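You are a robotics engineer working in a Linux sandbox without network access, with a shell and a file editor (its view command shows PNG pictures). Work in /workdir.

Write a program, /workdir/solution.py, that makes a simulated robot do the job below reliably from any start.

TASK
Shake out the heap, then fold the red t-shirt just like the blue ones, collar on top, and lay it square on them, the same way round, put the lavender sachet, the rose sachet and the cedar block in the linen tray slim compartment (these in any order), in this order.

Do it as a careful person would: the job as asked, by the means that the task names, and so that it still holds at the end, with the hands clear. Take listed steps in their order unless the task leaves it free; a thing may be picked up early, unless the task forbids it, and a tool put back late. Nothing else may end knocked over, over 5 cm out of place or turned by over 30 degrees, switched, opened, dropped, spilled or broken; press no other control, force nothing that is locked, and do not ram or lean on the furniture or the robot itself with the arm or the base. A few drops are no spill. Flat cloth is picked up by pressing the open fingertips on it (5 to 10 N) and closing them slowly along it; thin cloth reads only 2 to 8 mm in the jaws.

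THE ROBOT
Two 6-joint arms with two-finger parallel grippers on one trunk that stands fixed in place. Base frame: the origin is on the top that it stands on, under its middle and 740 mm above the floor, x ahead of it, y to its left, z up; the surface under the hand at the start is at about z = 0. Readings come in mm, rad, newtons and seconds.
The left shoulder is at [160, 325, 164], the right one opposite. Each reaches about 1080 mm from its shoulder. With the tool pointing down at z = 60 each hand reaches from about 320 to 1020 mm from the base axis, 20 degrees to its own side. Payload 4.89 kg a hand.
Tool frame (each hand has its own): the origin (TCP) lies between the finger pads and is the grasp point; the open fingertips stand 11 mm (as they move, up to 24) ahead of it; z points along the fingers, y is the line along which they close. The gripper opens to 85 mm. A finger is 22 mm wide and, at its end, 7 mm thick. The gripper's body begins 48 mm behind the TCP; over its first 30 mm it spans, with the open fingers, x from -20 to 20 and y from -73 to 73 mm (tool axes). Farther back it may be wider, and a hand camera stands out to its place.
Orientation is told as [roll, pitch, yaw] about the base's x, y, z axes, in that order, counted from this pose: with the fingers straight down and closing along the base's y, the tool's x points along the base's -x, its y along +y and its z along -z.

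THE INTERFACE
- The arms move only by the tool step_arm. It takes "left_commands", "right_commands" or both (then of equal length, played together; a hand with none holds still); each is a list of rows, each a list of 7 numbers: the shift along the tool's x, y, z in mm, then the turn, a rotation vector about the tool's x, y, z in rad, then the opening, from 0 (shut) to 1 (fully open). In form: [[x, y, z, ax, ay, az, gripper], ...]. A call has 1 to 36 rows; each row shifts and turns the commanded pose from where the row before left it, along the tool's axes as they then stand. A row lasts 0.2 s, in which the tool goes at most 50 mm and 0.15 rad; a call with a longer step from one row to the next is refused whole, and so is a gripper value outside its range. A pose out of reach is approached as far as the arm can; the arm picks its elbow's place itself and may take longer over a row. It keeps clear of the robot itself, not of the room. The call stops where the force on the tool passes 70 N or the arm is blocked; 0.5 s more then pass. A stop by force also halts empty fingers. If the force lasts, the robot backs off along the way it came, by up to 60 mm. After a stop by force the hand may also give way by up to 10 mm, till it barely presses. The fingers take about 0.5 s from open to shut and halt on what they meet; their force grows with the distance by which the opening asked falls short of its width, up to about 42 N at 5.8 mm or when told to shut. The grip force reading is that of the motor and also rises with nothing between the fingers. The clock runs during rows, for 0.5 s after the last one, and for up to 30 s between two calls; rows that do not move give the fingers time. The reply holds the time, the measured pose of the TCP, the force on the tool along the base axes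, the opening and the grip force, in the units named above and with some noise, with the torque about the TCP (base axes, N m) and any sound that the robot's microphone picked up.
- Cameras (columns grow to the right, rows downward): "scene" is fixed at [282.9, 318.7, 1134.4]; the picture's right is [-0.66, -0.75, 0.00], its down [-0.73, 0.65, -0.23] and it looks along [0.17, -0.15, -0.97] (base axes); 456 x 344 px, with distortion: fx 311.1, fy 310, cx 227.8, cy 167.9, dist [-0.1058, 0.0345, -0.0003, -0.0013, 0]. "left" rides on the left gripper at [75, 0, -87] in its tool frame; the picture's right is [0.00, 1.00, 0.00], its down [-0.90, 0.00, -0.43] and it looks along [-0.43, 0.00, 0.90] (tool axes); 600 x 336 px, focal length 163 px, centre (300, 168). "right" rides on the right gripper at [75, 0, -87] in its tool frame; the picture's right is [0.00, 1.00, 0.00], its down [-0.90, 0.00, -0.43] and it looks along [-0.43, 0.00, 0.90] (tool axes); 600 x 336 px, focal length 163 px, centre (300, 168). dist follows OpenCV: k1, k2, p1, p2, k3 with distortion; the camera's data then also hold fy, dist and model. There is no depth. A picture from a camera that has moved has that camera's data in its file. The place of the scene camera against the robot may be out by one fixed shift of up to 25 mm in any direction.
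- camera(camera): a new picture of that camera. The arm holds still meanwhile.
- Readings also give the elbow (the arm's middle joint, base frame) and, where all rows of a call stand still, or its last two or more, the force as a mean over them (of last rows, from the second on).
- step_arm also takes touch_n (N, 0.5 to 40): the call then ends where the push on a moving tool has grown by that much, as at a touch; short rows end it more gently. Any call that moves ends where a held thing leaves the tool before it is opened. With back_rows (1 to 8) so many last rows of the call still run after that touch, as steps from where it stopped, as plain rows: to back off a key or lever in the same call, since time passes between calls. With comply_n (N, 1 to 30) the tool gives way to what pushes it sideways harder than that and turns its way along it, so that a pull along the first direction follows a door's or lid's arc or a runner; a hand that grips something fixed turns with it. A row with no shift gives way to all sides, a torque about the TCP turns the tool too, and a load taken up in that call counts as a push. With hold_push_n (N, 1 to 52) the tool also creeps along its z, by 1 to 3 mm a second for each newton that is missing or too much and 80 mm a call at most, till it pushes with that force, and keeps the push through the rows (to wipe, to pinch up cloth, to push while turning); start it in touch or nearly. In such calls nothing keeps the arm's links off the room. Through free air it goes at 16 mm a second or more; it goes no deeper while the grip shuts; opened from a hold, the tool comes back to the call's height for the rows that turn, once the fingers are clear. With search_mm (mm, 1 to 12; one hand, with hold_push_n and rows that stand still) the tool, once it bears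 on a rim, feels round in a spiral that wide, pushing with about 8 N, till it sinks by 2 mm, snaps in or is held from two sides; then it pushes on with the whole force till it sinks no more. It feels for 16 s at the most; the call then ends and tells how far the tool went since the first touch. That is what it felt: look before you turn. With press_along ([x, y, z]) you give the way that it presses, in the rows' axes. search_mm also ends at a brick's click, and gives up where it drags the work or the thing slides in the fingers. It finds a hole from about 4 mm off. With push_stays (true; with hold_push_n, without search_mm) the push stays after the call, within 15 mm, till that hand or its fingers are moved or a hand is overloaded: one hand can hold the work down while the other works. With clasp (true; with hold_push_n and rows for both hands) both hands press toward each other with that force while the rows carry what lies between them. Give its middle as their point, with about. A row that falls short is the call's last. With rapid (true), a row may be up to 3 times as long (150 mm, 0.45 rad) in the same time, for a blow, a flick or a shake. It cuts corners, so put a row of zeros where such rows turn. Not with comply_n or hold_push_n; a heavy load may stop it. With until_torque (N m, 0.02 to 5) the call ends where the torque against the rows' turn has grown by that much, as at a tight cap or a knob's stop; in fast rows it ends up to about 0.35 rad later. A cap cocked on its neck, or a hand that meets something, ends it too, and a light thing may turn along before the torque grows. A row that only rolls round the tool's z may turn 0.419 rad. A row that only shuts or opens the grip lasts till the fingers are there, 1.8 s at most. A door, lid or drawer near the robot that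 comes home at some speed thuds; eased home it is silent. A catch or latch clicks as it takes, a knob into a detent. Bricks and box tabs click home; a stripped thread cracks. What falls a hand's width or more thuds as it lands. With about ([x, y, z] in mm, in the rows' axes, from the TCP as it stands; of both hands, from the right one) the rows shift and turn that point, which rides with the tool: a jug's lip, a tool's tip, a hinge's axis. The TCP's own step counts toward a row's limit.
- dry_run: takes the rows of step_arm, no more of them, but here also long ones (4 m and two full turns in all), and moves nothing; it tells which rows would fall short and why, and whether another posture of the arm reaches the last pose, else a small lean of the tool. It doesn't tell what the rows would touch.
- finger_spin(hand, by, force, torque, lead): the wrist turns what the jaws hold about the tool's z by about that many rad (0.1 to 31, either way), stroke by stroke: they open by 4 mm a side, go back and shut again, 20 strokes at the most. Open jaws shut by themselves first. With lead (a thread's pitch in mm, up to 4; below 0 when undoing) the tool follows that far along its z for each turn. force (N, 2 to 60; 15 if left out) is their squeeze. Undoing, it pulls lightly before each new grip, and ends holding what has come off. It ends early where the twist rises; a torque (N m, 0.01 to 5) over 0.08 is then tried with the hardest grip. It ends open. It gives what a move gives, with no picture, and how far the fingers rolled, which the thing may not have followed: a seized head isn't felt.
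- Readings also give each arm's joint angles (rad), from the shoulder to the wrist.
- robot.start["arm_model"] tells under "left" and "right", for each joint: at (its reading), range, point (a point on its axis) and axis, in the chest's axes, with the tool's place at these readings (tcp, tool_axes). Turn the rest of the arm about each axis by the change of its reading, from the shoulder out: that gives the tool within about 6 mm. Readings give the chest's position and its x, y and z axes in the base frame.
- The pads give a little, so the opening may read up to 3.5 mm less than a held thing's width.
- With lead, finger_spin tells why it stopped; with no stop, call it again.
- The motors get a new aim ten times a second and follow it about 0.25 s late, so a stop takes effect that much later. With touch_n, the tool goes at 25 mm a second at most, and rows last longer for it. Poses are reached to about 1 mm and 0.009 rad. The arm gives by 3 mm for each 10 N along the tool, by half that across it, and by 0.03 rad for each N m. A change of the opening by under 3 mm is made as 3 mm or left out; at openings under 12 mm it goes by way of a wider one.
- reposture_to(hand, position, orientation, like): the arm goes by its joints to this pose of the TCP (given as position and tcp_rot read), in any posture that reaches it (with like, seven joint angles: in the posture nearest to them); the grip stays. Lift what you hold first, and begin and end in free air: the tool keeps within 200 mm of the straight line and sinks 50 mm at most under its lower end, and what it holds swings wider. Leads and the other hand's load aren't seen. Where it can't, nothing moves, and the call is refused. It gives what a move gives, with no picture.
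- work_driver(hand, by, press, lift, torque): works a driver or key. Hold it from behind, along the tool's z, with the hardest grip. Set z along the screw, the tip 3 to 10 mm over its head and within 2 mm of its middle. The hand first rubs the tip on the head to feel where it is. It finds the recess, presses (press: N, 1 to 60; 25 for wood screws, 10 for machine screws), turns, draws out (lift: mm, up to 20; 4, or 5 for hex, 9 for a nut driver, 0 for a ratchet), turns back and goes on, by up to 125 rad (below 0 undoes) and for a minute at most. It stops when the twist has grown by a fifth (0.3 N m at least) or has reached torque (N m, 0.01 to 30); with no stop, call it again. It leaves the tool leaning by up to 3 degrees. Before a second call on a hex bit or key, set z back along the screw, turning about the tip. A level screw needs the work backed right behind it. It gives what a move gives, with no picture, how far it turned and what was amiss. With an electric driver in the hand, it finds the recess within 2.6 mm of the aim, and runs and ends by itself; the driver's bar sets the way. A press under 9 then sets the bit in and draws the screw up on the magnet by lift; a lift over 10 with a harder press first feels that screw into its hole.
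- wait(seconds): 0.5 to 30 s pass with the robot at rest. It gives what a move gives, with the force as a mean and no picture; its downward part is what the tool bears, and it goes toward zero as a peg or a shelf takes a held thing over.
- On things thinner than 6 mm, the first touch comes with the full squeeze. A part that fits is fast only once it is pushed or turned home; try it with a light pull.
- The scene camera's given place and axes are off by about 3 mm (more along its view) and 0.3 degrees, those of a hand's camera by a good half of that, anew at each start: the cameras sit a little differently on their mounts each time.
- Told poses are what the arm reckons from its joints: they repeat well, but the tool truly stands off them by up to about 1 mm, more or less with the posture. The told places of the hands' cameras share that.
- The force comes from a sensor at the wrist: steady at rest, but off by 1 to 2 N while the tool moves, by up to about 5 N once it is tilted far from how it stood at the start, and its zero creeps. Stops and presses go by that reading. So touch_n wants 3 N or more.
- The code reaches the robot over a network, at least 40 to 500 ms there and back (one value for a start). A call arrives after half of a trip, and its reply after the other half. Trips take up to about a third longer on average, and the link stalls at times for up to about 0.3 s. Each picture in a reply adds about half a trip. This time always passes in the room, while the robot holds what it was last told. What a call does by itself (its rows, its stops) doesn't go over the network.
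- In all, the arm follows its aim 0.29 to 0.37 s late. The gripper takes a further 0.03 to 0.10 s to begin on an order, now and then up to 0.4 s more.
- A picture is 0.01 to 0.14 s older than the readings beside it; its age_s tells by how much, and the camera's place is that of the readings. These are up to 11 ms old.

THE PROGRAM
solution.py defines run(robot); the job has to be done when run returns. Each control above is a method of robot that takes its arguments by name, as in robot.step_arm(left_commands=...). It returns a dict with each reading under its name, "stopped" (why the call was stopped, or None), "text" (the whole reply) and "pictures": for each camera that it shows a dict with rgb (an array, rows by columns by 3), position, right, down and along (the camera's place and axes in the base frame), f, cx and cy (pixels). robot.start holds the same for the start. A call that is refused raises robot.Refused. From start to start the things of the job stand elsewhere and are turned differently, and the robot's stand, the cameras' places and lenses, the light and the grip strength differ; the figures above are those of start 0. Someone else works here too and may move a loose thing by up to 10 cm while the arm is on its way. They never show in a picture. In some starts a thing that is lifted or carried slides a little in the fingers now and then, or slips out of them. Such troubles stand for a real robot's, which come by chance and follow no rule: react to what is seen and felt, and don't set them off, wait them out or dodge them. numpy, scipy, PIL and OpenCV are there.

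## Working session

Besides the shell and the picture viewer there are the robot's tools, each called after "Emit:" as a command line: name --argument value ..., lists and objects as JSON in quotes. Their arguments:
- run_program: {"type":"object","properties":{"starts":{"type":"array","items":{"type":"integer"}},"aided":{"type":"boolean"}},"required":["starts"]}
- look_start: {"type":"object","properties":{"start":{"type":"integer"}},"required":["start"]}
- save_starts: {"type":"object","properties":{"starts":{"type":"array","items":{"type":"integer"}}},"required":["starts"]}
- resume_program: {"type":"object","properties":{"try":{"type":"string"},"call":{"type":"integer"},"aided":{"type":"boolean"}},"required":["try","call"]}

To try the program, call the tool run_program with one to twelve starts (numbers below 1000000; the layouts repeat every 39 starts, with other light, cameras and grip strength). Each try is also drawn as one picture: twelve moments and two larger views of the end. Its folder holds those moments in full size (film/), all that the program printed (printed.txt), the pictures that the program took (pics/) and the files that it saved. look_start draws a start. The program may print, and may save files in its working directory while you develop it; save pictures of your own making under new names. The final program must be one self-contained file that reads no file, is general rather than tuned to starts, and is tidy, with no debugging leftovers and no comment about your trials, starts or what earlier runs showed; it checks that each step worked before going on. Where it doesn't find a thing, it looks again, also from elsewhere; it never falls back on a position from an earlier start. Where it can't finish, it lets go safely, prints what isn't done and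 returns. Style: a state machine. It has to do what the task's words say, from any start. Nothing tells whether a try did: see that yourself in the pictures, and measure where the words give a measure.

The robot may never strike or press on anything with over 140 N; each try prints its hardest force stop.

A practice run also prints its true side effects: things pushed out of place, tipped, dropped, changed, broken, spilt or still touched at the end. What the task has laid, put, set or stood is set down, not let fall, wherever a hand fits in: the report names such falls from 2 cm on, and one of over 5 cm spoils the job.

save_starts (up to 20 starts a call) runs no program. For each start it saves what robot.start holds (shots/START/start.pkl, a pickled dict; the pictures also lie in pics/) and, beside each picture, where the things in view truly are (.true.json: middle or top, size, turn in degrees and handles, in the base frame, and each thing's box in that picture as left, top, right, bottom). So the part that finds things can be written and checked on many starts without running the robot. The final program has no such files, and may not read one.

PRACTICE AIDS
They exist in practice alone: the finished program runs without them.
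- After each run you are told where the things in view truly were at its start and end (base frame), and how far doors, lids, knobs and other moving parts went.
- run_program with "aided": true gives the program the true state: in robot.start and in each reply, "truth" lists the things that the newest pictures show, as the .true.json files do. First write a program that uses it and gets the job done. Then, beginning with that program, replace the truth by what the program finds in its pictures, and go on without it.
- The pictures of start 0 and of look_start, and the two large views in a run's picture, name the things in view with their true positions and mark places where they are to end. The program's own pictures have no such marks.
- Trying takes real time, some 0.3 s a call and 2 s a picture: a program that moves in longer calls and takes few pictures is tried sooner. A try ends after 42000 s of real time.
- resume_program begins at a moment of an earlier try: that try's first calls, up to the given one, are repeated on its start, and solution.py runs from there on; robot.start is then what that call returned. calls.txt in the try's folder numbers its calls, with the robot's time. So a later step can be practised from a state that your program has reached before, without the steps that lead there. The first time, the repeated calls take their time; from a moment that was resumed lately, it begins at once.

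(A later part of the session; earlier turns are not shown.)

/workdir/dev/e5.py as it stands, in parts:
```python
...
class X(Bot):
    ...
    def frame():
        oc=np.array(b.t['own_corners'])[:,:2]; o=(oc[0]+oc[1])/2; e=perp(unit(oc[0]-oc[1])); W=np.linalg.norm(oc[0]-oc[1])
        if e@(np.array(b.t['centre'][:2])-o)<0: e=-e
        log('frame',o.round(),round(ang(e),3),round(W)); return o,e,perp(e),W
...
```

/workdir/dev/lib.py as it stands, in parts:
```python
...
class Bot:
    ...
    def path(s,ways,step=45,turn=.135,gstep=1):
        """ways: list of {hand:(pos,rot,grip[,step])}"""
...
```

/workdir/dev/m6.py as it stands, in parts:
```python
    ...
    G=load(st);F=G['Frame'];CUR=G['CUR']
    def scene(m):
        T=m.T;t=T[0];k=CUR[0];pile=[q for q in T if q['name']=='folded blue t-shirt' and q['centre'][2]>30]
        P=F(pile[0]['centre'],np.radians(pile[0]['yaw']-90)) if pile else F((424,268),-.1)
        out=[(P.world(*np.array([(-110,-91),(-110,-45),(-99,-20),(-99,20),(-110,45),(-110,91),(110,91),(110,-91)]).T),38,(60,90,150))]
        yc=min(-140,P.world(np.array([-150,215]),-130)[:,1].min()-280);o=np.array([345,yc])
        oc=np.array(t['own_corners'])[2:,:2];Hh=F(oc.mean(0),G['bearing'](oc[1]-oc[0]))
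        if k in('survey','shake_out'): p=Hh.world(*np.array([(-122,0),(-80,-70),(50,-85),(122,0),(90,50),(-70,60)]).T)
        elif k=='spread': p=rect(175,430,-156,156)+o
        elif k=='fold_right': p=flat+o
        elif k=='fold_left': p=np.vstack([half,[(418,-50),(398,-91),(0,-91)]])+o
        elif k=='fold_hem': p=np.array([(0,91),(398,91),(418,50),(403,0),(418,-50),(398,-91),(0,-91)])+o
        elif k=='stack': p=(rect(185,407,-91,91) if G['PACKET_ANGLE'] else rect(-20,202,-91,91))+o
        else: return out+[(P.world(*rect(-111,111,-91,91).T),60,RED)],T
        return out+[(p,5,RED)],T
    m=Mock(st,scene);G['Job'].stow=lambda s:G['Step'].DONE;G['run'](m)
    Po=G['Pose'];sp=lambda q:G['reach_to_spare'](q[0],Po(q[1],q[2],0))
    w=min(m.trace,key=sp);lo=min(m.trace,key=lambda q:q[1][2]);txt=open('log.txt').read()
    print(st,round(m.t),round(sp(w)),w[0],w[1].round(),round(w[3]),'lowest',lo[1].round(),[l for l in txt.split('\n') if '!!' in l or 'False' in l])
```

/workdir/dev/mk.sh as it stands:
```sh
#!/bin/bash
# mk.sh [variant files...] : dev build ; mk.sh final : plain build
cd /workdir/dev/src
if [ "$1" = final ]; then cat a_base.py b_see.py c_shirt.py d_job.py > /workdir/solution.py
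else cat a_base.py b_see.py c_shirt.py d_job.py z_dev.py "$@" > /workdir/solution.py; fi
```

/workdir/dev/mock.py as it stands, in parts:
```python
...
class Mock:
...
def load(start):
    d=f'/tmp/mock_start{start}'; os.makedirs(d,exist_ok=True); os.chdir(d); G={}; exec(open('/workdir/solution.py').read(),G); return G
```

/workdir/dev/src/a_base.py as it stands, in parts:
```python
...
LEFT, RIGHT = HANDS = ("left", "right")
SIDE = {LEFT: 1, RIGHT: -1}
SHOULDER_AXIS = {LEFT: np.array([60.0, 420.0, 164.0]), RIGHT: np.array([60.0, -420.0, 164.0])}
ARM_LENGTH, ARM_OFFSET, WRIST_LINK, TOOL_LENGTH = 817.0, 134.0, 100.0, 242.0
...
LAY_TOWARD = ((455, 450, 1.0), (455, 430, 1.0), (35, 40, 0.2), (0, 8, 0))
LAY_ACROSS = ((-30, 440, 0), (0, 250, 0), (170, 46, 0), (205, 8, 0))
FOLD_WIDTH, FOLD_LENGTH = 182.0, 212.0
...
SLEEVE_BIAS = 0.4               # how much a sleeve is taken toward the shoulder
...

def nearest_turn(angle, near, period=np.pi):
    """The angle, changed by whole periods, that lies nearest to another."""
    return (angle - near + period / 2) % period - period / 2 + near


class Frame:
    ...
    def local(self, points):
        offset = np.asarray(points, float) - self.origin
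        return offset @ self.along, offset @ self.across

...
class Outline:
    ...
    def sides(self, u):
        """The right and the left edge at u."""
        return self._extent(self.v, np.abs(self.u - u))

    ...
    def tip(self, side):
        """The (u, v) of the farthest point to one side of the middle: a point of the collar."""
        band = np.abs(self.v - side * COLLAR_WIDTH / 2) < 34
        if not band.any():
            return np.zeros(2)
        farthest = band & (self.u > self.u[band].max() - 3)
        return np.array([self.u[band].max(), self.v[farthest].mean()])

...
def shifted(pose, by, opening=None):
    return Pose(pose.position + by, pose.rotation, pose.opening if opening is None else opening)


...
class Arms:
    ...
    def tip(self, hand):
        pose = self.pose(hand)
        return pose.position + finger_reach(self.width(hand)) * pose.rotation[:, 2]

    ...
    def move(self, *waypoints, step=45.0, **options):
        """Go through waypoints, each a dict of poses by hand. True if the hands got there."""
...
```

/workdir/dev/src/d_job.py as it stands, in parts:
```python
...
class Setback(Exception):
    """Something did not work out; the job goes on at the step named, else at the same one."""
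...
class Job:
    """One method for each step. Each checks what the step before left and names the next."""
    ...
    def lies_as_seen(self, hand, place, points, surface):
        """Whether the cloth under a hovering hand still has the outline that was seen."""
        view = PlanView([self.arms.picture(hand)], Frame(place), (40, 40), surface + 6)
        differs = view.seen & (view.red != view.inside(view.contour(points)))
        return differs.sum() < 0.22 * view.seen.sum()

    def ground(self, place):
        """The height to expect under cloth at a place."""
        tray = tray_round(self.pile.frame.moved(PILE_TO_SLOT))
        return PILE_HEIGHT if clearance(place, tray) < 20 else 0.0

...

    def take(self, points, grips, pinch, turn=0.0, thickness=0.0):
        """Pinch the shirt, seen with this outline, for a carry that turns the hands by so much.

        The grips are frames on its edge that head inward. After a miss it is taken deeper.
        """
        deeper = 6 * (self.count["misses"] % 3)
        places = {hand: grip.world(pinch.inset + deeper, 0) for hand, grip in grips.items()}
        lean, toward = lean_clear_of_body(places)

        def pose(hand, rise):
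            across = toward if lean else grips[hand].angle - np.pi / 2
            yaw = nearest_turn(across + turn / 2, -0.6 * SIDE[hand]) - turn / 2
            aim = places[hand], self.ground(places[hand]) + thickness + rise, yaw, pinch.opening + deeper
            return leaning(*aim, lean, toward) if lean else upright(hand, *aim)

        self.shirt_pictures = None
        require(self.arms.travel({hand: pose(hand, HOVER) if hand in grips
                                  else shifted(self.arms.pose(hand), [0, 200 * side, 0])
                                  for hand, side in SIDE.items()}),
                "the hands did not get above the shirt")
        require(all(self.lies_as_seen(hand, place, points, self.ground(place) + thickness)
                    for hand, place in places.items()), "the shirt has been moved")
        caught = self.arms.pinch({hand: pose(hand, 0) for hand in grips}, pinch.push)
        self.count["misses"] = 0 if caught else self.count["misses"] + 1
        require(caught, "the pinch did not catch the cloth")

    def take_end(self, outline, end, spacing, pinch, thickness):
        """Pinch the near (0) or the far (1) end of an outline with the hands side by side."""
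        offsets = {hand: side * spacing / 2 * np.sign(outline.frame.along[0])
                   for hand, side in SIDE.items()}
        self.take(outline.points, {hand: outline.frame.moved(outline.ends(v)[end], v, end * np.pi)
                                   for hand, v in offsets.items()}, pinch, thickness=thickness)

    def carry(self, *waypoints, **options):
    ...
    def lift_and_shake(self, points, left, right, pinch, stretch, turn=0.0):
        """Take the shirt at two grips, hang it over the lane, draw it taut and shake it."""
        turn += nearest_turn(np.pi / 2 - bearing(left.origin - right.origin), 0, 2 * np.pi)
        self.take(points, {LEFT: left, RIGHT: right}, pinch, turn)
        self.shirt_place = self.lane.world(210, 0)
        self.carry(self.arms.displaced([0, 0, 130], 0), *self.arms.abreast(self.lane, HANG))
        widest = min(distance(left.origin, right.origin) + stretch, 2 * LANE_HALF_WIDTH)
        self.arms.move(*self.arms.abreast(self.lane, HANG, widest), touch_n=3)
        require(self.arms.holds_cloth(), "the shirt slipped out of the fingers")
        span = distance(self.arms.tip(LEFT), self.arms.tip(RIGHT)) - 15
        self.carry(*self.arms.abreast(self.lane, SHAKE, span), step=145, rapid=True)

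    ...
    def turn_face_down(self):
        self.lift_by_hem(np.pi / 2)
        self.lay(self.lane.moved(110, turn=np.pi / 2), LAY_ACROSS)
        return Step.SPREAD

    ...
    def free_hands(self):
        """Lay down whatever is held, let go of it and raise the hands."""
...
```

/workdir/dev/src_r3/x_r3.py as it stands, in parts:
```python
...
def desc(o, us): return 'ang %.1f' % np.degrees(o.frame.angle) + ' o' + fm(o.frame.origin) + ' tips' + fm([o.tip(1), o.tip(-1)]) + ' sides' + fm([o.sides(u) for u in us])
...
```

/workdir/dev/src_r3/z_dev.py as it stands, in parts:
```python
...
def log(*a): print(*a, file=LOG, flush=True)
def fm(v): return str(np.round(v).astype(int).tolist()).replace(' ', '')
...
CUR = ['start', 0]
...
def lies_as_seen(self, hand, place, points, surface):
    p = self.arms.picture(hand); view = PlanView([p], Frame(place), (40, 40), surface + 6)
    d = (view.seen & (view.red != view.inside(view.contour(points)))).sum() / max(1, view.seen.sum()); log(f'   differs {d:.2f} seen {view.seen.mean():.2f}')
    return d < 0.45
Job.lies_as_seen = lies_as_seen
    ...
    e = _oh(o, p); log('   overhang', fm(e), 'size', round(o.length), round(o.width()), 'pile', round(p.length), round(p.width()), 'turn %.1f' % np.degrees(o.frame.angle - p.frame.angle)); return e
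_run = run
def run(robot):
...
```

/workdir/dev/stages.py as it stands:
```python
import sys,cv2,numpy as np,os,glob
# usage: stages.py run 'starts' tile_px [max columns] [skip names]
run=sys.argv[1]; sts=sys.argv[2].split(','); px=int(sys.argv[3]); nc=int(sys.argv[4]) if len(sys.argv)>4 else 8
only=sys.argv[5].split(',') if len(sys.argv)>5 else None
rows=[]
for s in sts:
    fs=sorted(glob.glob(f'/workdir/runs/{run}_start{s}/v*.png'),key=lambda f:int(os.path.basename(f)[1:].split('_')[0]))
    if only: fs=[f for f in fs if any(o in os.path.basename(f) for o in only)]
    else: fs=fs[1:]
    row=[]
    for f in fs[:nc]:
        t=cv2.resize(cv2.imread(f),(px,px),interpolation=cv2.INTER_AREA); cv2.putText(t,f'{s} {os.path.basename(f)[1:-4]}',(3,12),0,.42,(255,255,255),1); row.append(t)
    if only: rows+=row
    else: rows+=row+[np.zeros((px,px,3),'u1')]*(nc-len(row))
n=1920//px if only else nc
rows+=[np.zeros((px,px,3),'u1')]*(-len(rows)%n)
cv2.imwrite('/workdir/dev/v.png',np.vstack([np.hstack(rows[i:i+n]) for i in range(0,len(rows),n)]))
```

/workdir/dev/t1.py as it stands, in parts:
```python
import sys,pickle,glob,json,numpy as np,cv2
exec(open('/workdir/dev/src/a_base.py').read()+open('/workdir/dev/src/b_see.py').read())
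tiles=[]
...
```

```bash
cd /workdir; sed -i 's/differs.sum() < 0.22 \* view.seen.sum()/differs.sum() < 0.35 * view.seen.sum()/' dev/src/d_job.py; python3 - <<'E'
p='dev/src/z_dev.py'; s=open(p).read()
s=s.replace("return d < 0.45","return d < 0.35")
s=s.replace("_run = run","""def desc(o, us): return 'ang %.1f' % np.degrees(o.frame.angle) + ' o' + fm(o.frame.origin) + ' tips' + fm([o.tip(1), o.tip(-1)]) + ' sides' + fm([o.sides(u) for u in us]) + ' len %.0f' % o.length
def logged(name, us):
    f = globals()[name]
    def g(*a):
        o = f(*a); log('  ', name, o and desc(o, us)); return o
    globals()[name] = g
US = (15, 40, 120, 220, 290, 350, 380)
for _n in ('flat_shirt', 'half_folded', 'folded_strip'): logged(_n, US)
logged('open_hem', (25, 60, 100)); logged('folded_packet', (-95, -60, 0, 60, 95))
_sp = stray_part
def stray_part(o, side):
    g, e = _sp(o, side); log('   stray', side, round(e), fm(o.frame.local(g.origin))); return g, e
_run = run""")
open(p,'w').write(s)
E
cat > dev/src/x_r4.py <<'E'
VAR = {
 12: dict(k=0.4, fl=212), 13: dict(k=0.0, fl=212), 14: dict(k=0.4, fl=204), 15: dict(k=0.0, fl=204),
 16: dict(k=0.4, fl=212), 17: dict(k=0.4, fl=208),
 18: dict(k=0.4, fl=212, drop=('fold_right', RIGHT)), 19: dict(k=0.4, fl=204, drop=('fold_left', LEFT)),
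 20: dict(k=0.4, fl=212, drop=('shake_out', RIGHT), stop=1), 21: dict(k=0.4, fl=212, drop=('shake_out', LEFT), stop=1),
 22: dict(k=0.4, fl=212, drop=('spread', RIGHT), stop=1), 23: dict(k=0.4, fl=212, flip=1, stop=1),
}.get(SID % 39, dict(k=0.4, fl=212))
log(VAR); SLEEVE_BIAS, FOLD_LENGTH = VAR['k'], VAR['fl']
GUARD = 6000
def open_hand(arms, hand):
    VAR.pop('drop'); log('   FORCED SLIP', hand)
    arms.move({hand: shifted(arms.pose(hand), 0, 30)}); arms.move({hand: shifted(arms.pose(hand), [0, 0, 40], 30)}); arms.move({hand: shifted(arms.pose(hand), 0, 0)})
_carry = Job.carry
def carry(self, *w, **o):
    _carry(self, *w, **o)
    if VAR.get('drop', (0,))[0] == CUR[0]:
        open_hand(self.arms, VAR['drop'][1]); raise Setback('forced slip')
Job.carry = carry
_to = Job.turn_over
def turn_over(self, *a, **k):
    if VAR.get('drop', (0,))[0] == CUR[0]: open_hand(self.arms, VAR['drop'][1])
    _to(self, *a, **k)
Job.turn_over = turn_over
if VAR.get('stop'):
    def fold_side(self, *a): log('FLAT AND FACE DOWN'); raise Out
    Job.fold_side = fold_side
if VAR.get('flip'):
    _spread = Job.spread
    def spread(self): return self.turn_face_down() if VAR.pop('flip', 0) else _spread(self)
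    Job.spread = spread
E
dev/mk.sh x_r4.py; sed -i "s/elif k=='stack': p=(rect(185,407,-91,91) if G\['PACKET_ANGLE'\] else rect(-20,202,-91,91))+o/elif k=='stack': p=rect(195,407,-91,91)+o/; s/else: return out+\[(P.world(\*rect(-111,111,-91,91).T),60,RED)\],T/else: return out+[(P.world(*rect(-111+25*(m.relay),111+25*(m.relay),-91,91).T),60,RED)],T/" dev/m6.py; python3 - <<'E'
p='/workdir/dev/m6.py'; s=open(p).read()
s=s.replace("    def scene(m):\n","    def scene(m):\n        m.relay=open('log.txt').read().count('== square_up')<2\n")
s=s.replace("if '!!' in l or 'False' in l","if '!!' in l or 'None' in l")
open(p,'w').write(s)
E
time python3 dev/m6.py 0 1 2 3 4 5 6 7 8 9 10 11 12 13 14 15 16 17 2>&1 | cut -c1-250
```

```text
0 143 17 right [567. 311. 181.] 122 lowest [ 533. -272.   32.] []
1 141 26 right [604. 243. 181.] 120 lowest [533.  -8.  32.] []
2 141 12 right [616. 281. 181.] 120 lowest [533.  -8.  32.] []
3 146 8 right [472. 477. 103.] 114 lowest [197. 341.  29.] []
4 142 9 right [602. 316. 163.] 115 lowest [533.  -8.  32.] []
5 142 8 right [489. 320. 312.] 128 lowest [ 760. -350.   32.] []
6 140 8 right [673. 244. 163.] 133 lowest [ 760. -350.   32.] []
7 139 15 left [ 749. -152.  130.] 93 lowest [ 533. -352.   32.] []
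8 140 10 left [ 693. -129.  297.] 106 lowest [ 760. -406.   32.] []
9 141 21 right [591. 260. 181.] 120 lowest [533.  -8.  32.] []
10 139 10 left [ 693. -112.  295.] 105 lowest [533. -44.  32.] []
11 141 29 left [694. -75. 297.] 106 lowest [533.  -8.  32.] []
12 140 29 left [694. -75. 297.] 106 lowest [533.  -8.  32.] []
13 138 17 left [ 693. -116.  297.] 105 lowest [533. -51.  32.] []
14 144 9 right [643. 331.  89.] 126 lowest [760.  70.  32.] []
15 141 13 left [ 764. -153.  130.] 93 lowest [533. -90.  32.] []
16 140 24 left [694. -84. 297.] 106 lowest [760.  62.  32.] []
17 139 13 left [ 693. -123.  297.] 106 lowest [ 760. -398.   32.] []
real	0m22.857s
user	0m21.037s
sys	0m3.659s
```

```bash
cd /workdir; dev/mk.sh; python3 dev/m6.py $(seq 18 38) 2>&1 | cut -c1-200 | awk '$3<8 || /!!|None/'; cat > dev/m7.py <<'E'
import sys;sys.path.insert(0,'/workdir/dev');from mock import *
half=np.array([(0,160),(260,160),(250,200),(330,205),(375,150),(398,90),(418,50),(403,0)],float);flat=np.vstack([half,half[::-1]*[1,-1]])
rect=lambda a,b,c,d:np.array([(a,c),(b,c),(b,d),(a,d)],float)
for st,ly in((0,-140),(8,-200),(8,-250)):
    G=load(st);F=G['Frame'];shape=[None]
    m=Mock(st,lambda m:([(shape[0],5,(170,70,70))],m.T));j=G['Job'](m);j.lane=F((360,ly));j.shirt_place=np.array([570,ly]);j.pile=G['Outline'](rect(-9,9,-9,9),F((450,ly+450)))
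    def rep(name,f):
        n=len(m.trace);r=f();T=m.trace[n:];sp=lambda q:G['reach_to_spare'](q[0],G['Pose'](q[1],q[2],0));w=min(T,key=sp)
        def j6(q):
            d=(q[1]-242*q[2][:,2]-G['SHOULDER_AXIS'][q[0]])[:2];th=np.arctan2(d[1],d[0])+G['SIDE'][q[0]]*np.arcsin(134/np.hypot(*d));return abs(G['nearest_turn'](np.arctan2(q[2][1,1],q[2][0,1])-np.pi/2-th,0,2*np.pi))
        print(ly,name,r,'spare',round(sp(w)),w[0],w[1].round(),'j6 %.0f'%np.degrees(max(map(j6,T))))
    shape[0]=flat+(345,ly);rep('turn',j.turn_face_down)
    shape[0]=rect(310,630,-60,230)+(0,ly);rep('spread',j.spread)
    shape[0]=rect(450,770,-160,160)[[0,1,2,3]]+(0,ly);rep('spread0',j.spread)
    for k in(0,1):
        shape[0]=np.array([(770,260),(775,-260),(470,-60),(500,80)])+(0,ly);j.count[G['Step'].SHAKE_OUT]=k;rep('tri%d'%k,j.shake_out)
    shape[0]=np.array([(330,90),(560,170),(800,110),(560,40)])+(0,ly);rep('ropeL',j.shake_out)
    shape[0]=np.array([(330,-90),(560,-170),(800,-110),(560,-40)])+(0,ly);rep('ropeR',j.shake_out)
    def drag():
        j.arms.move({h:G['upright'](h,(360,ly+240*s),476,0,0) for h,s in G['SIDE'].items()});j.arms.holds_anything=lambda h:True;j.free_hands()
    rep('drag',drag)
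E
python3 dev/m7.py
```

```text
20 139 7 right [776. 194.  90.] 122 lowest [533. -22.  32.] []
31 143 7 right [598. 330.  90.] 125 lowest [ 760. -349.   32.] []
-140 turn Step.SPREAD spare 58 left [ 321. -170.  464.] j6 92
-140 spread Step.FOLD_RIGHT spare 90 left [420.  -6. 500.] j6 90
-140 spread0 Step.FOLD_RIGHT spare 97 left [420.   8. 500.] j6 92
-140 tri0 Step.SPREAD spare 78 left [805.  63. 110.] j6 157
-140 tri1 Step.SPREAD spare 78 left [805.  63. 110.] j6 144
-140 ropeL Step.SPREAD spare 61 right [789. -28. 162.] j6 137
-140 ropeR Step.SPREAD spare 83 left [805.  77. 110.] j6 143
-140 drag None spare 35 left [790. -30. 152.] j6 43
-200 turn Step.SPREAD spare 18 left [ 322. -230.  464.] j6 93
-200 spread Step.FOLD_RIGHT spare 59 left [420. -66. 500.] j6 102
-200 spread0 Step.FOLD_RIGHT spare 67 left [420. -51. 500.] j6 105
-200 tri0 Step.SPREAD spare 50 left [805.   3. 110.] j6 171
-200 tri1 Step.SPREAD spare 50 left [805.   3. 110.] j6 149
-200 ropeL Step.SPREAD spare 57 left [790.  -2. 124.] j6 141
-200 ropeR Step.SPREAD spare 57 left [805.  17. 110.] j6 146
-200 drag None spare 3 left [790. -90. 152.] j6 47
-250 turn Step.SPREAD spare -18 left [ 321. -280.  464.] j6 99
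-250 spread Step.FOLD_RIGHT spare 31 left [ 420. -116.  500.] j6 114
-250 spread0 Step.FOLD_RIGHT spare 40 left [ 420. -101.  500.] j6 117
-250 tri0 Step.SPREAD spare 25 left [805. -47. 110.] j6 178
-250 tri1 Step.SPREAD spare 25 left [805. -47. 110.] j6 153
-250 ropeL Step.SPREAD spare 31 left [790. -52. 124.] j6 144
-250 ropeR Step.SPREAD spare 32 left [805. -33. 110.] j6 148
-250 drag None spare -25 left [ 790. -140.  152.] j6 50
```

```bash
cd /workdir; python3 - <<'E'
import json,numpy as np
L=[]
for s in range(39):
    T=json.load(open(f'/workdir/shots/{s}/pics/000_scene.true.json'))['things'];p=[q for q in T if q['name']=='folded blue t-shirt' and q['centre'][2]>30]
    if not p: continue
    a=np.radians(p[0]['yaw']-90);y=p[0]['centre'][1]+np.array([-150,215])*np.sin(a)-130*np.cos(a);L.append(round(min(-140,y.min()-280)))
print(sorted(L))
E
sed -i "s/'j6 %.0f'%np.degrees(max(map(j6,T))))/'j6 %.0f'%np.degrees(max(map(j6,T))),(lambda q:(q[0],q[1].round(),round(np.degrees(np.arctan2(q[2][1,1],q[2][0,1]))-90)))(max(T,key=j6)))/; s/((0,-140),(8,-200),(8,-250))/((8,-215),)/" dev/m7.py; python3 dev/m7.py
```

```text
[-231, -225, -223, -221, -221, -216, -208, -203, -202, -194, -189, -182, -177, -174, -164, -154, -149, -144, -141, -140, -140, -140, -140, -140, -140, -140, -140, -140, -140, -140, -140, -140, -140, -140, -140, -140, -140, -140, -140]
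-215 turn Step.SPREAD spare 7 left [ 322. -245.  464.] j6 95 ('right', array([ 571., -325.,  351.]), -270)
-215 spread Step.FOLD_RIGHT spare 51 left [420. -81. 500.] j6 105 ('right', array([ 315., -349.,   36.]), -269)
-215 spread0 Step.FOLD_RIGHT spare 59 left [420. -66. 500.] j6 108 ('right', array([ 315., -364.,   36.]), -270)
-215 tri0 Step.SPREAD spare 43 left [805. -12. 110.] j6 175 ('right', array([ 320., -418.,  490.]), -216)
-215 tri1 Step.SPREAD spare 43 left [805. -12. 110.] j6 150 ('right', array([ 789., -412.,  125.]), -220)
-215 ropeL Step.SPREAD spare 49 left [790. -17. 124.] j6 142 ('left', array([ 341., -123.,   32.]), -268)
-215 ropeR Step.SPREAD spare 50 left [805.   2. 110.] j6 147 ('left', array([ 341., -307.,  123.]), 88)
-215 drag None spare -5 left [ 790. -105.  152.] j6 48 ('left', array([ 350., -105.,  490.]), 0)
```

```bash
cd /workdir; python3 - <<'E'
p='dev/src/d_job.py'; s=open(p).read()
s=s.replace('''    def take(self, points, grips, pinch, turn=0.0, thickness=0.0):
        """Pinch the shirt, seen with this outline, for a carry that turns the hands by so much.

        The grips are frames on its edge that head inward. After a miss it is taken deeper.
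        """''','''    def take(self, points, grips, pinch, yaw=0.0, splay=0.0, thickness=0.0):
        """Pinch the shirt, seen with this outline, at frames on its edge that head inward.

        The hands keep near a yaw, their cameras splayed apart. After a miss they take more.
        """''')
s=s.replace('''            yaw = nearest_turn(across + turn / 2, -0.6 * SIDE[hand]) - turn / 2
            aim = places[hand], self.ground(places[hand]) + thickness + rise, yaw, pinch.opening + deeper
''','''            aim = (places[hand], self.ground(places[hand]) + thickness + rise,
                   nearest_turn(across, yaw - SIDE[hand] * splay), pinch.opening + deeper)
''')
s=s.replace('''for hand, v in offsets.items()}, pinch, thickness=thickness)''','''for hand, v in offsets.items()},
                  pinch, splay=np.pi / 2, thickness=thickness)''')
s=s.replace("self.take(points, {LEFT: left, RIGHT: right}, pinch, turn)","self.take(points, {LEFT: left, RIGHT: right}, pinch, yaw=-turn / 2, splay=0.25)")
open(p,'w').write(s)
p='dev/src/a_base.py'; s=open(p).read()
s=s.replace("LAY_ACROSS = ((-30, 440, 0)","LAY_ACROSS = ((-30, 410, 0)")
open(p,'w').write(s)
E
dev/mk.sh; python3 dev/m7.py | cut -c1-150; python3 dev/m6.py 3 6 20 31; dev/mk.sh x_r4.py; python3 dev/m6.py 18 19 20 22 23| cut -c1-300
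```

```text
-215 turn Step.SPREAD spare 27 left [ 322. -245.  434.] j6 95 ('right', array([ 571., -325.,  351.]), -270)
-215 spread Step.FOLD_RIGHT spare 51 left [420. -81. 500.] j6 105 ('right', array([ 315., -349.,   36.]), -269)
-215 spread0 Step.FOLD_RIGHT spare 59 left [420. -66. 500.] j6 108 ('right', array([ 315., -364.,   36.]), -270)
-215 tri0 Step.SPREAD spare 43 left [805. -12. 110.] j6 105 ('right', array([ 347., -359.,  138.]), -270)
-215 tri1 Step.SPREAD spare 43 left [805. -12. 110.] j6 150 ('left', array([ 477., -271.,   32.]), -259)
-215 ropeL Step.SPREAD spare 49 left [792. -17. 123.] j6 142 ('left', array([ 341., -123.,   32.]), -268)
-215 ropeR Step.SPREAD spare 50 left [805.   2. 110.] j6 147 ('left', array([ 341., -307.,  123.]), 88)
-215 drag None spare -5 left [ 790. -105.  152.] j6 48 ('left', array([ 350., -105.,  490.]), 0)
3 150 8 right [472. 477. 103.] 118 lowest [384. 214.  29.] []
6 140 8 right [673. 244. 163.] 133 lowest [ 760. -350.   32.] []
20 139 7 right [776. 194.  90.] 122 lowest [533. -22.  32.] []
31 143 7 right [598. 330.  90.] 125 lowest [ 760. -349.   32.] []
18 142 14 left [ 751. -152.  130.] 96 lowest [533. -89.  32.] []
19 143 29 left [694. -75. 297.] 108 lowest [ 533. -272.   32.] []
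Setback (shake out the heap): forced slip.
20 71 75 left [805.  58. 110.] 43 lowest [ 533. -286.   32.] ['!! setback forced slip']
Setback (spread the shirt): forced slip.
22 67 52 left [805.   7. 110.] 23 lowest [533. -71.  32.] ['!! setback forced slip']
Setback (spread the shirt): the red shirt is not in sight.
23 87 55 left [570. -30. 431.] 31 lowest [ 533. -272.   32.] ['!! setback the red shirt is not in sight', '!! setback the red shirt is not in sight']
```

Emit:
run_program --starts '[90,91,92,93,94,95,96,97,98,99,100,101]' --aided true

```text
start 90: the program ran to its end; ended at 308 s after 147 calls; force stops 0; side effects: boat tee is still touched; picture: runs/012_start90/film.png
truly, at the start (base frame, mm): red t-shirt middle [334.0, 58.0, 32.0], its own corners (two of the hem, then the upper outer ends) [[413.0, 46.0, 1.0], [340.0, 54.0, 1.0], [307.0, 166.0, 1.0], [372.0, -28.0, 1.0]], the middle of its top edge [257.0, 98.0, 5.0], 21% lying open; lavender sachet middle [781.0, 269.0, 10.0], turned 61.0 degrees; linen tray slim compartment top [616.0, 325.0, 6.0], turned 92.0 degrees; rose sachet middle [717.0, 411.0, 10.0], turned 90.0 degrees; cedar block middle [697.0, 495.0, 10.0], turned 170.0 degrees; folded blue t-shirt middle [438.0, 314.0, 37.0], turned 93.0 degrees; linen tray middle [477.0, 320.0, 11.0], turned 92.0 degrees; folded blue t-shirt middle [437.0, 321.0, 16.0], turned 90.0 degrees
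truly, at the end (base frame, mm): red t-shirt middle [455.0, 311.0, 63.0], its own corners (two of the hem, then the upper outer ends) [[366.0, 239.0, 52.0], [376.0, 365.0, 52.0], [462.0, 360.0, 60.0], [451.0, 271.0, 65.0]], the middle of its top edge [343.0, 314.0, 49.0], 24% lying open; lavender sachet middle [781.0, 269.0, 10.0], turned 61.0 degrees; linen tray slim compartment top [616.0, 325.0, 6.0], turned 92.0 degrees; rose sachet middle [717.0, 411.0, 10.0], turned 90.0 degrees; cedar block middle [697.0, 495.0, 10.0], turned 170.0 degrees; linen tray middle [477.0, 320.0, 11.0], turned 92.0 degrees; folded blue t-shirt middle [438.0, 314.0, 37.0], turned 93.0 degrees; folded blue t-shirt middle [437.0, 321.0, 16.0], turned 90.0 degrees
Setback (shake out the heap): the pinch did not catch the cloth.
Setback (shake out the heap): the pinch did not catch the cloth.
Setback (shake out the heap): the pinch did not catch the cloth.
Setback (shake out the heap): the pinch did not catch the cloth.
Setback (shake out the heap): the pinch did not catch the cloth.
Setback (shake out the heap): the pinch did not catch the cloth.
Setback (spread the shirt): the hem does not lie open.

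start 91: the program ran to its end; ended at 233 s after 122 calls; force stops 0; side effects: none; picture: runs/012_start91/film.png
truly, at the start (base frame, mm): red t-shirt middle [288.0, -42.0, 32.0], its own corners (two of the hem, then the upper outer ends) [[367.0, -55.0, 1.0], [294.0, -47.0, 1.0], [261.0, 65.0, 1.0], [326.0, -129.0, 1.0]], the middle of its top edge [211.0, -3.0, 5.0], 21% lying open; lavender sachet middle [731.0, 155.0, 10.0], turned 3.0 degrees; linen tray slim compartment top [599.0, 228.0, 6.0], turned 87.0 degrees; rose sachet middle [702.0, 326.0, 10.0], turned 99.0 degrees; cedar block middle [788.0, 241.0, 10.0], turned 135.0 degrees; folded blue t-shirt middle [421.0, 232.0, 37.0], turned 89.0 degrees; linen tray middle [460.0, 235.0, 11.0], turned 87.0 degrees; folded blue t-shirt middle [422.0, 242.0, 16.0], turned 86.0 degrees
truly, at the end (base frame, mm): red t-shirt middle [431.0, 234.0, 62.0], its own corners (two of the hem, then the upper outer ends) [[340.0, 165.0, 52.0], [345.0, 279.0, 52.0], [436.0, 292.0, 57.0], [405.0, 228.0, 54.0]], the middle of its top edge [313.0, 249.0, 49.0], 28% lying open; lavender sachet middle [596.0, 158.0, 16.0], turned 88.0 degrees; linen tray slim compartment top [599.0, 228.0, 6.0], turned 87.0 degrees; rose sachet middle [603.0, 298.0, 16.0], turned 88.0 degrees; cedar block middle [599.0, 227.0, 16.0], turned 88.0 degrees; folded blue t-shirt middle [421.0, 232.0, 37.0], turned 89.0 degrees; linen tray middle [460.0, 235.0, 11.0], turned 87.0 degrees; folded blue t-shirt middle [422.0, 242.0, 16.0], turned 86.0 degrees
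Setback (put the sachets and the block in the slim compartment): the cedar block is not where it was.

start 92: the program ran to its end; ended at 219 s after 112 calls; force stops 0; side effects: none; picture: runs/012_start92/film.png
truly, at the start (base frame, mm): red t-shirt middle [424.0, 176.0, 32.0], its own corners (two of the hem, then the upper outer ends) [[498.0, 207.0, 1.0], [432.0, 175.0, 1.0], [345.0, 253.0, 1.0], [502.0, 122.0, 1.0]], the middle of its top edge [338.0, 170.0, 5.0], 20% lying open; lavender sachet middle [854.0, 359.0, 10.0], turned -144.0 degrees; linen tray slim compartment top [721.0, 382.0, 6.0], turned 73.0 degrees; rose sachet middle [867.0, 571.0, 10.0], turned 70.0 degrees; cedar block middle [825.0, 647.0, 10.0], turned -22.0 degrees; folded blue t-shirt middle [550.0, 430.0, 37.0], turned 74.0 degrees; folded blue t-shirt middle [554.0, 438.0, 16.0], turned 71.0 degrees; linen tray middle [589.0, 423.0, 11.0], turned 73.0 degrees
truly, at the end (base frame, mm): red t-shirt middle [567.0, 427.0, 62.0], its own corners (two of the hem, then the upper outer ends) [[458.0, 379.0, 53.0], [498.0, 512.0, 52.0], [568.0, 468.0, 61.0], [559.0, 407.0, 64.0]], the middle of its top edge [463.0, 469.0, 49.0], 28% lying open; lavender sachet middle [700.0, 313.0, 16.0], turned -108.0 degrees; linen tray slim compartment top [721.0, 382.0, 6.0], turned 73.0 degrees; rose sachet middle [742.0, 449.0, 16.0], turned 72.0 degrees; cedar block middle [717.0, 384.0, 16.0], turned -106.0 degrees; folded blue t-shirt middle [550.0, 430.0, 37.0], turned 74.0 degrees; linen tray middle [589.0, 423.0, 11.0], turned 73.0 degrees; folded blue t-shirt middle [554.0, 438.0, 16.0], turned 71.0 degrees

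start 93: the program ran to its end; ended at 245 s after 106 calls; force stops 0; side effects: none; picture: runs/012_start93/film.png
truly, at the start (base frame, mm): red t-shirt middle [317.0, -114.0, 32.0], its own corners (two of the hem, then the upper outer ends) [[387.0, -77.0, 1.0], [325.0, -114.0, 1.0], [231.0, -44.0, 1.0], [399.0, -161.0, 1.0]], the middle of its top edge [231.0, -128.0, 5.0], 20% lying open; lavender sachet middle [757.0, 210.0, 10.0], turned 95.0 degrees; linen tray slim compartment top [548.0, 289.0, 6.0], turned 108.0 degrees; rose sachet middle [670.0, 317.0, 10.0], turned 100.0 degrees; cedar block middle [741.0, 400.0, 10.0], turned 76.0 degrees; folded blue t-shirt middle [380.0, 229.0, 37.0], turned 109.0 degrees; folded blue t-shirt middle [378.0, 235.0, 16.0], turned 107.0 degrees; linen tray middle [416.0, 246.0, 11.0], turned 108.0 degrees
truly, at the end (base frame, mm): red t-shirt middle [381.0, 235.0, 61.0], its own corners (two of the hem, then the upper outer ends) [[309.0, 173.0, 72.0], [261.0, 264.0, 52.0], [350.0, 242.0, 59.0], [382.0, 199.0, 57.0]], the middle of its top edge [284.0, 197.0, 57.0], 28% lying open; lavender sachet middle [757.0, 210.0, 10.0], turned 95.0 degrees; linen tray slim compartment top [548.0, 289.0, 6.0], turned 108.0 degrees; rose sachet middle [670.0, 317.0, 10.0], turned 100.0 degrees; cedar block middle [741.0, 400.0, 10.0], turned 76.0 degrees; folded blue t-shirt middle [381.0, 230.0, 37.0], turned 110.0 degrees; linen tray middle [416.0, 246.0, 11.0], turned 108.0 degrees; folded blue t-shirt middle [378.0, 235.0, 16.0], turned 107.0 degrees

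start 94: the program ran to its end; ended at 265 s after 116 calls; force stops 0; side effects: none; picture: runs/012_start94/film.png
truly, at the start (base frame, mm): red t-shirt middle [407.0, -14.0, 32.0], its own corners (two of the hem, then the upper outer ends) [[485.0, -2.0, 1.0], [414.0, -16.0, 1.0], [349.0, 81.0, 1.0], [468.0, -85.0, 1.0]], the middle of its top edge [321.0, 2.0, 5.0], 20% lying open; lavender sachet middle [810.0, 286.0, 10.0], turned -135.0 degrees; linen tray slim compartment top [655.0, 266.0, 6.0], turned 79.0 degrees; rose sachet middle [790.0, 406.0, 10.0], turned 103.0 degrees; cedar block middle [801.0, 478.0, 10.0], turned 94.0 degrees; folded blue t-shirt middle [479.0, 296.0, 37.0], turned 80.0 degrees; folded blue t-shirt middle [482.0, 308.0, 16.0], turned 77.0 degrees; linen tray middle [518.0, 293.0, 11.0], turned 79.0 degrees
truly, at the end (base frame, mm): red t-shirt middle [496.0, 294.0, 62.0], its own corners (two of the hem, then the upper outer ends) [[402.0, 254.0, 51.0], [424.0, 356.0, 52.0], [460.0, 347.0, 63.0], [476.0, 248.0, 58.0]], the middle of its top edge [382.0, 315.0, 49.0], 27% lying open; lavender sachet middle [642.0, 197.0, 16.0], turned -102.0 degrees; linen tray slim compartment top [655.0, 266.0, 6.0], turned 79.0 degrees; rose sachet middle [670.0, 336.0, 16.0], turned 168.0 degrees; cedar block middle [654.0, 269.0, 16.0], turned 78.0 degrees; folded blue t-shirt middle [479.0, 296.0, 37.0], turned 80.0 degrees; linen tray middle [518.0, 293.0, 11.0], turned 79.0 degrees; folded blue t-shirt middle [482.0, 308.0, 16.0], turned 77.0 degrees

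start 95: the program ran to its end; ended at 236 s after 112 calls; force stops 0; side effects: none; picture: runs/012_start95/film.png
truly, at the start (base frame, mm): red t-shirt middle [350.0, -80.0, 32.0], its own corners (two of the hem, then the upper outer ends) [[428.0, -64.0, 1.0], [358.0, -82.0, 1.0], [287.0, 11.0, 1.0], [416.0, -148.0, 1.0]], the middle of its top edge [264.0, -69.0, 5.0], 21% lying open; lavender sachet middle [674.0, 192.0, 10.0], turned -14.0 degrees; linen tray slim compartment top [552.0, 227.0, 6.0], turned 83.0 degrees; rose sachet middle [780.0, 263.0, 10.0], turned 117.0 degrees; cedar block middle [651.0, 307.0, 10.0], turned 0.0 degrees; folded blue t-shirt middle [375.0, 243.0, 37.0], turned 84.0 degrees; folded blue t-shirt middle [377.0, 257.0, 16.0], turned 82.0 degrees; linen tray middle [414.0, 243.0, 11.0], turned 83.0 degrees
truly, at the end (base frame, mm): red t-shirt middle [382.0, 240.0, 62.0], its own corners (two of the hem, then the upper outer ends) [[296.0, 201.0, 53.0], [291.0, 304.0, 52.0], [358.0, 298.0, 64.0], [383.0, 220.0, 54.0]], the middle of its top edge [271.0, 249.0, 50.0], 27% lying open; lavender sachet middle [544.0, 150.0, 16.0], turned -97.0 degrees; linen tray slim compartment top [552.0, 227.0, 6.0], turned 83.0 degrees; rose sachet middle [559.0, 292.0, 16.0], turned 83.0 degrees; cedar block middle [551.0, 220.0, 16.0], turned -7.0 degrees; folded blue t-shirt middle [375.0, 243.0, 37.0], turned 84.0 degrees; linen tray middle [414.0, 243.0, 11.0], turned 83.0 degrees; folded blue t-shirt middle [377.0, 257.0, 16.0], turned 82.0 degrees

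start 96: the program ran to its end; ended at 293 s after 149 calls; force stops 0; side effects: boat tee is still touched; picture: runs/012_start96/film.png
truly, at the start (base frame, mm): red t-shirt middle [310.0, -99.0, 32.0], its own corners (two of the hem, then the upper outer ends) [[389.0, -96.0, 1.0], [316.0, -103.0, 1.0], [262.0, 1.0, 1.0], [363.0, -177.0, 1.0]], the middle of its top edge [226.0, -75.0, 5.0], 21% lying open; lavender sachet middle [822.0, 197.0, 10.0], turned -148.0 degrees; linen tray slim compartment top [669.0, 196.0, 6.0], turned 72.0 degrees; rose sachet middle [812.0, 305.0, 10.0], turned 131.0 degrees; cedar block middle [800.0, 411.0, 10.0], turned -161.0 degrees; folded blue t-shirt middle [498.0, 246.0, 37.0], turned 73.0 degrees; folded blue t-shirt middle [503.0, 253.0, 16.0], turned 71.0 degrees; linen tray middle [537.0, 239.0, 11.0], turned 72.0 degrees
truly, at the end (base frame, mm): red t-shirt middle [489.0, 235.0, 53.0], its own corners (two of the hem, then the upper outer ends) [[426.0, 158.0, 18.0], [418.0, 330.0, 28.0], [445.0, 316.0, 57.0], [458.0, 126.0, 41.0]], the middle of its top edge [378.0, 299.0, 49.0], 33% lying open; lavender sachet middle [822.0, 197.0, 10.0], turned -148.0 degrees; linen tray slim compartment top [670.0, 196.0, 6.0], turned 72.0 degrees; rose sachet middle [812.0, 305.0, 10.0], turned 131.0 degrees; cedar block middle [800.0, 411.0, 10.0], turned -161.0 degrees; linen tray middle [537.0, 239.0, 11.0], turned 72.0 degrees; folded blue t-shirt middle [474.0, 228.0, 37.0], turned 88.0 degrees; folded blue t-shirt middle [501.0, 253.0, 16.0], turned 72.0 degrees
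Setback (square the shirt with the pile): the red shirt has come unfolded.
Setback (shake out the heap): the pinch did not catch the cloth.
Setback (shake out the heap): the pinch did not catch the cloth.
Setback (shake out the heap): the pinch did not catch the cloth.
Setback (shake out the heap): the pinch did not catch the cloth.
Setback (shake out the heap): the pinch did not catch the cloth.

start 97: the program ran to its end; ended at 285 s after 140 calls; force stops 0; side effects: boat tee is still touched; picture: runs/012_start97/film.png
truly, at the start (base frame, mm): red t-shirt middle [236.0, -51.0, 32.0], its own corners (two of the hem, then the upper outer ends) [[315.0, -55.0, 1.0], [242.0, -55.0, 1.0], [198.0, 53.0, 1.0], [282.0, -133.0, 1.0]], the middle of its top edge [155.0, -19.0, 5.0], 21% lying open; lavender sachet middle [763.0, 156.0, 10.0], turned 141.0 degrees; linen tray slim compartment top [643.0, 321.0, 6.0], turned 95.0 degrees; rose sachet middle [754.0, 279.0, 10.0], turned 112.0 degrees; cedar block middle [762.0, 410.0, 10.0], turned 62.0 degrees; folded blue t-shirt middle [466.0, 299.0, 37.0], turned 97.0 degrees; folded blue t-shirt middle [464.0, 303.0, 16.0], turned 94.0 degrees; linen tray middle [504.0, 308.0, 11.0], turned 95.0 degrees
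truly, at the end (base frame, mm): red t-shirt middle [471.0, 297.0, 60.0], its own corners (two of the hem, then the upper outer ends) [[383.0, 226.0, 54.0], [376.0, 376.0, 53.0], [422.0, 355.0, 60.0], [437.0, 271.0, 61.0]], the middle of its top edge [353.0, 290.0, 51.0], 31% lying open; lavender sachet middle [767.0, 170.0, 10.0], turned 152.0 degrees; rose sachet middle [754.0, 279.0, 10.0], turned 112.0 degrees; cedar block middle [762.0, 410.0, 10.0], turned 62.0 degrees; linen tray middle [504.0, 308.0, 11.0], turned 95.0 degrees
Setback (square the shirt with the pile): the red shirt has come unfolded.
Setback (shake out the heap): the pinch did not catch the cloth.
Setback (shake out the heap): the pinch did not catch the cloth.
Setback (shake out the heap): the pinch did not catch the cloth.
Setback (shake out the heap): the pinch did not catch the cloth.

start 98: the program ran to its end; ended at 236 s after 106 calls; force stops 0; side effects: none; picture: runs/012_start98/film.png
truly, at the start (base frame, mm): red t-shirt middle [451.0, -82.0, 32.0], its own corners (two of the hem, then the upper outer ends) [[527.0, -60.0, 1.0], [458.0, -84.0, 1.0], [381.0, 4.0, 1.0], [522.0, -145.0, 1.0]], the middle of its top edge [364.0, -78.0, 5.0], 20% lying open; lavender sachet middle [934.0, 157.0, 10.0], turned 82.0 degrees; linen tray slim compartment top [839.0, 263.0, 6.0], turned 90.0 degrees; rose sachet middle [934.0, 293.0, 10.0], turned 92.0 degrees; cedar block middle [932.0, 426.0, 10.0], turned 3.0 degrees; folded blue t-shirt middle [660.0, 259.0, 37.0], turned 91.0 degrees; folded blue t-shirt middle [661.0, 268.0, 16.0], turned 88.0 degrees; linen tray middle [700.0, 264.0, 11.0], turned 90.0 degrees
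truly, at the end (base frame, mm): red t-shirt middle [559.0, -152.0, 5.0], its own corners (two of the hem, then the upper outer ends) [[333.0, -310.0, 7.0], [353.0, -1.0, 2.0], [654.0, 1.0, 1.0], [637.0, -316.0, 1.0]], the middle of its top edge [757.0, -151.0, 2.0], 90% lying open; lavender sachet middle [934.0, 157.0, 10.0], turned 82.0 degrees; linen tray slim compartment top [839.0, 263.0, 6.0], turned 90.0 degrees; rose sachet middle [934.0, 293.0, 10.0], turned 92.0 degrees; cedar block middle [932.0, 426.0, 10.0], turned 3.0 degrees; folded blue t-shirt middle [660.0, 259.0, 37.0], turned 91.0 degrees
Setback (shake out the heap): forced slip.
Setback (shake out the heap): the pinch did not catch the cloth.
Setback (shake out the heap): the hands did not get above the shirt.
Setback (fold in the right side): the shirt does not lie flat.
Setback (fold in the right side): the shirt does not lie flat.

start 99: the program ran to its end; ended at 162 s after 74 calls; force stops 0; side effects: none; picture: runs/012_start99/film.png
truly, at the start (base frame, mm): red t-shirt middle [351.0, -32.0, 32.0], its own corners (two of the hem, then the upper outer ends) [[429.0, -46.0, 1.0], [357.0, -37.0, 1.0], [326.0, 75.0, 1.0], [387.0, -120.0, 1.0]], the middle of its top edge [275.0, 9.0, 5.0], 20% lying open; lavender sachet middle [733.0, 317.0, 10.0], turned -125.0 degrees; linen tray slim compartment top [601.0, 251.0, 6.0], turned 83.0 degrees; rose sachet middle [757.0, 453.0, 10.0], turned -164.0 degrees; cedar block middle [641.0, 465.0, 10.0], turned 101.0 degrees; folded blue t-shirt middle [424.0, 268.0, 37.0], turned 84.0 degrees; folded blue t-shirt middle [426.0, 281.0, 16.0], turned 82.0 degrees; linen tray middle [463.0, 268.0, 11.0], turned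 83.0 degrees
truly, at the end (base frame, mm): red t-shirt middle [547.0, -267.0, 15.0], its own corners (two of the hem, then the upper outer ends) [[503.0, -377.0, 4.0], [482.0, -241.0, 1.0], [424.0, -260.0, 1.0], [787.0, -292.0, 9.0]], the middle of its top edge [551.0, -199.0, 20.0], 37% lying open; lavender sachet middle [733.0, 317.0, 10.0], turned -125.0 degrees; linen tray slim compartment top [601.0, 251.0, 6.0], turned 83.0 degrees; rose sachet middle [757.0, 453.0, 10.0], turned -164.0 degrees; cedar block middle [641.0, 465.0, 10.0], turned 101.0 degrees
Setback (shake out the heap): forced slip.
Setback (shake out the heap): the hands did not get above the shirt.
Setback (shake out the heap): the hands did not get above the shirt.
Setback (shake out the heap): the hands did not get above the shirt.
Setback (shake out the heap): the hands did not get above the shirt.
Setback (shake out the heap): the hands did not get above the shirt.
Setback (shake out the heap): the hands did not get above the shirt.
Setback (shake out the heap): the hands did not get above the shirt.
Setback (shake out the heap): the hands did not get above the shirt.
Setback (shake out the heap): the hands did not get above the shirt.
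Not done: shake out the heap.
Not done: turn the shirt face down.
Not done: spread the shirt.
Not done: fold in the right side.
Not done: fold in the left side.
Not done: fold up the hem.
Not done: lay the shirt on the pile.
Not done: square the shirt with the pile.
Not done: put the sachets and the block in the slim compartment.

start 100: the program ran to its end; ended at 248 s after 105 calls; force stops 0; side effects: none; picture: runs/012_start100/film.png
truly, at the start (base frame, mm): red t-shirt middle [284.0, -121.0, 32.0], its own corners (two of the hem, then the upper outer ends) [[363.0, -117.0, 1.0], [291.0, -125.0, 1.0], [235.0, -22.0, 1.0], [338.0, -199.0, 1.0]], the middle of its top edge [200.0, -98.0, 5.0], 21% lying open; lavender sachet middle [712.0, 229.0, 10.0], turned -174.0 degrees; linen tray slim compartment top [572.0, 215.0, 6.0], turned 76.0 degrees; rose sachet middle [749.0, 324.0, 10.0], turned 91.0 degrees; cedar block middle [772.0, 402.0, 10.0], turned 148.0 degrees; folded blue t-shirt middle [397.0, 253.0, 37.0], turned 77.0 degrees; folded blue t-shirt middle [401.0, 264.0, 16.0], turned 75.0 degrees; linen tray middle [437.0, 249.0, 11.0], turned 76.0 degrees
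truly, at the end (base frame, mm): red t-shirt middle [556.0, -179.0, 5.0], its own corners (two of the hem, then the upper outer ends) [[346.0, -346.0, 3.0], [334.0, -48.0, 10.0], [621.0, -37.0, 1.0], [642.0, -362.0, 1.0]], the middle of its top edge [755.0, -160.0, 2.0], 90% lying open; lavender sachet middle [712.0, 229.0, 10.0], turned -174.0 degrees; linen tray slim compartment top [572.0, 215.0, 6.0], turned 76.0 degrees; rose sachet middle [749.0, 324.0, 10.0], turned 91.0 degrees; cedar block middle [772.0, 402.0, 10.0], turned 148.0 degrees
Setback (spread the shirt): forced slip.
Setback (fold in the right side): the shirt does not lie flat.
Setback (fold in the right side): the shirt lies face up.
Setback (fold in the right side): the shirt does not lie flat.

start 101: the program ran to its end; ended at 332 s after 131 calls; force stops 0; side effects: boat tee is still touched; picture: runs/012_start101/film.png
truly, at the start (base frame, mm): red t-shirt middle [511.0, 55.0, 32.0], its own corners (two of the hem, then the upper outer ends) [[585.0, 85.0, 1.0], [519.0, 54.0, 1.0], [432.0, 132.0, 1.0], [588.0, 0.0, 1.0]], the middle of its top edge [425.0, 49.0, 5.0], 21% lying open; lavender sachet middle [957.0, 271.0, 10.0], turned 138.0 degrees; linen tray slim compartment top [742.0, 396.0, 6.0], turned 105.0 degrees; rose sachet middle [915.0, 436.0, 10.0], turned 112.0 degrees; cedar block middle [896.0, 528.0, 10.0], turned 51.0 degrees; folded blue t-shirt middle [571.0, 346.0, 37.0], turned 106.0 degrees; folded blue t-shirt middle [569.0, 349.0, 16.0], turned 103.0 degrees; linen tray middle [607.0, 361.0, 11.0], turned 105.0 degrees
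truly, at the end (base frame, mm): red t-shirt middle [529.0, -150.0, 5.0], its own corners (two of the hem, then the upper outer ends) [[338.0, 11.0, 9.0], [613.0, 81.0, 13.0], [788.0, -181.0, 10.0], [337.0, -267.0, 1.0]], the middle of its top edge [587.0, -303.0, 2.0], 86% lying open; lavender sachet middle [957.0, 271.0, 10.0], turned 138.0 degrees; linen tray slim compartment top [742.0, 396.0, 6.0], turned 105.0 degrees; rose sachet middle [915.0, 436.0, 10.0], turned 112.0 degrees; cedar block middle [896.0, 528.0, 10.0], turned 51.0 degrees; folded blue t-shirt middle [571.0, 346.0, 37.0], turned 106.0 degrees
Setback (spread the shirt): the shirt slipped out of the fingers.
Setback (spread the shirt): the hem does not lie open.
Setback (spread the shirt): the hem does not lie open.
Setback (spread the shirt): the hem does not lie open.
Setback (fold in the right side): the shirt lies face up.
Setback (fold in the right side): the shirt does not lie flat.
Setback (shake out the heap): the hands did not get above the shirt.
```

```bash
cd /workdir; python3 dev/stages.py 012 90,91,92,93,94,95,96,97 240 8 fold_,stack,square; for s in 90 91 92 93 94 95 96 97; do echo "#### $s $(head -1 runs/012_start$s/log.txt) $(grep -o 'R[0-9]*' runs/012_start$s/log.txt | tail -1)"; grep -E "stray|overhang|folded_packet None" runs/012_start$s/log.txt | tr -s ' ' | tr '\n' ';' | cut -c1-600; echo; done
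```

```text
#### 90 {'k': 0.4, 'fl': 212} R6089
 stray -1 3 [382,-94]; stray 1 3 [211,93]; stray -1 6 [31,-96];

#### 91 {'k': 0.0, 'fl': 212} R4057
 stray -1 4 [322,-94]; stray 1 2 [289,98]; stray -1 2 [152,-92]; overhang [1,-5,5,3] size 229 198 pile 219 185 turn 1.0;

#### 92 {'k': 0.4, 'fl': 204} R3655
 stray -1 6 [24,-96]; stray 1 2 [77,92]; stray -1 7 [28,-97]; overhang [-8,2,6,4] size 223 196 pile 218 186 turn -1.5;

#### 93 {'k': 0.0, 'fl': 204} R6052
 stray -1 -1 [173,-89]; stray 1 1 [98,91]; stray -1 2 [222,-92]; overhang [-12,2,7,13] size 221 208 pile 219 183 turn -0.9; overhang [2,-10,7,15] size 225 210 pile 219 183 turn -2.9; overhang [2,-10,13,13] size 225 209 pile 219 183 turn -1.2;

#### 94 {'k': 0.4, 'fl': 212} R4161
 stray -1 3 [33,-93]; stray 1 2 [104,96]; stray -1 3 [322,-94]; overhang [-6,2,3,1] size 226 191 pile 218 185 turn -1.2;

#### 95 {'k': 0.4, 'fl': 208} R4221
 stray -1 -1 [354,-89]; stray 1 1 [191,91]; stray -1 4 [164,-94]; overhang [-2,-6,7,-5] size 222 192 pile 217 183 turn 0.2;

#### 96 {'k': 0.4, 'fl': 212, 'drop': ('fold_right', 'right')} R6328
 stray -1 87 [250,-189]; stray -1 10 [166,-112]; stray 1 10 [98,111]; stray -1 9 [189,-99]; overhang [-1,3,20,8] size 240 205 pile 220 186 turn -5.3; folded_packet None;

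#### 97 {'k': 0.4, 'fl': 204, 'drop': ('fold_left', 'left')} R6004
 stray -1 7 [350,-104]; stray 1 56 [31,159]; stray 1 10 [103,112]; stray -1 3 [208,-94]; overhang [-3,-1,17,9] size 229 209 pile 216 185 turn 6.0; folded_packet None;
```

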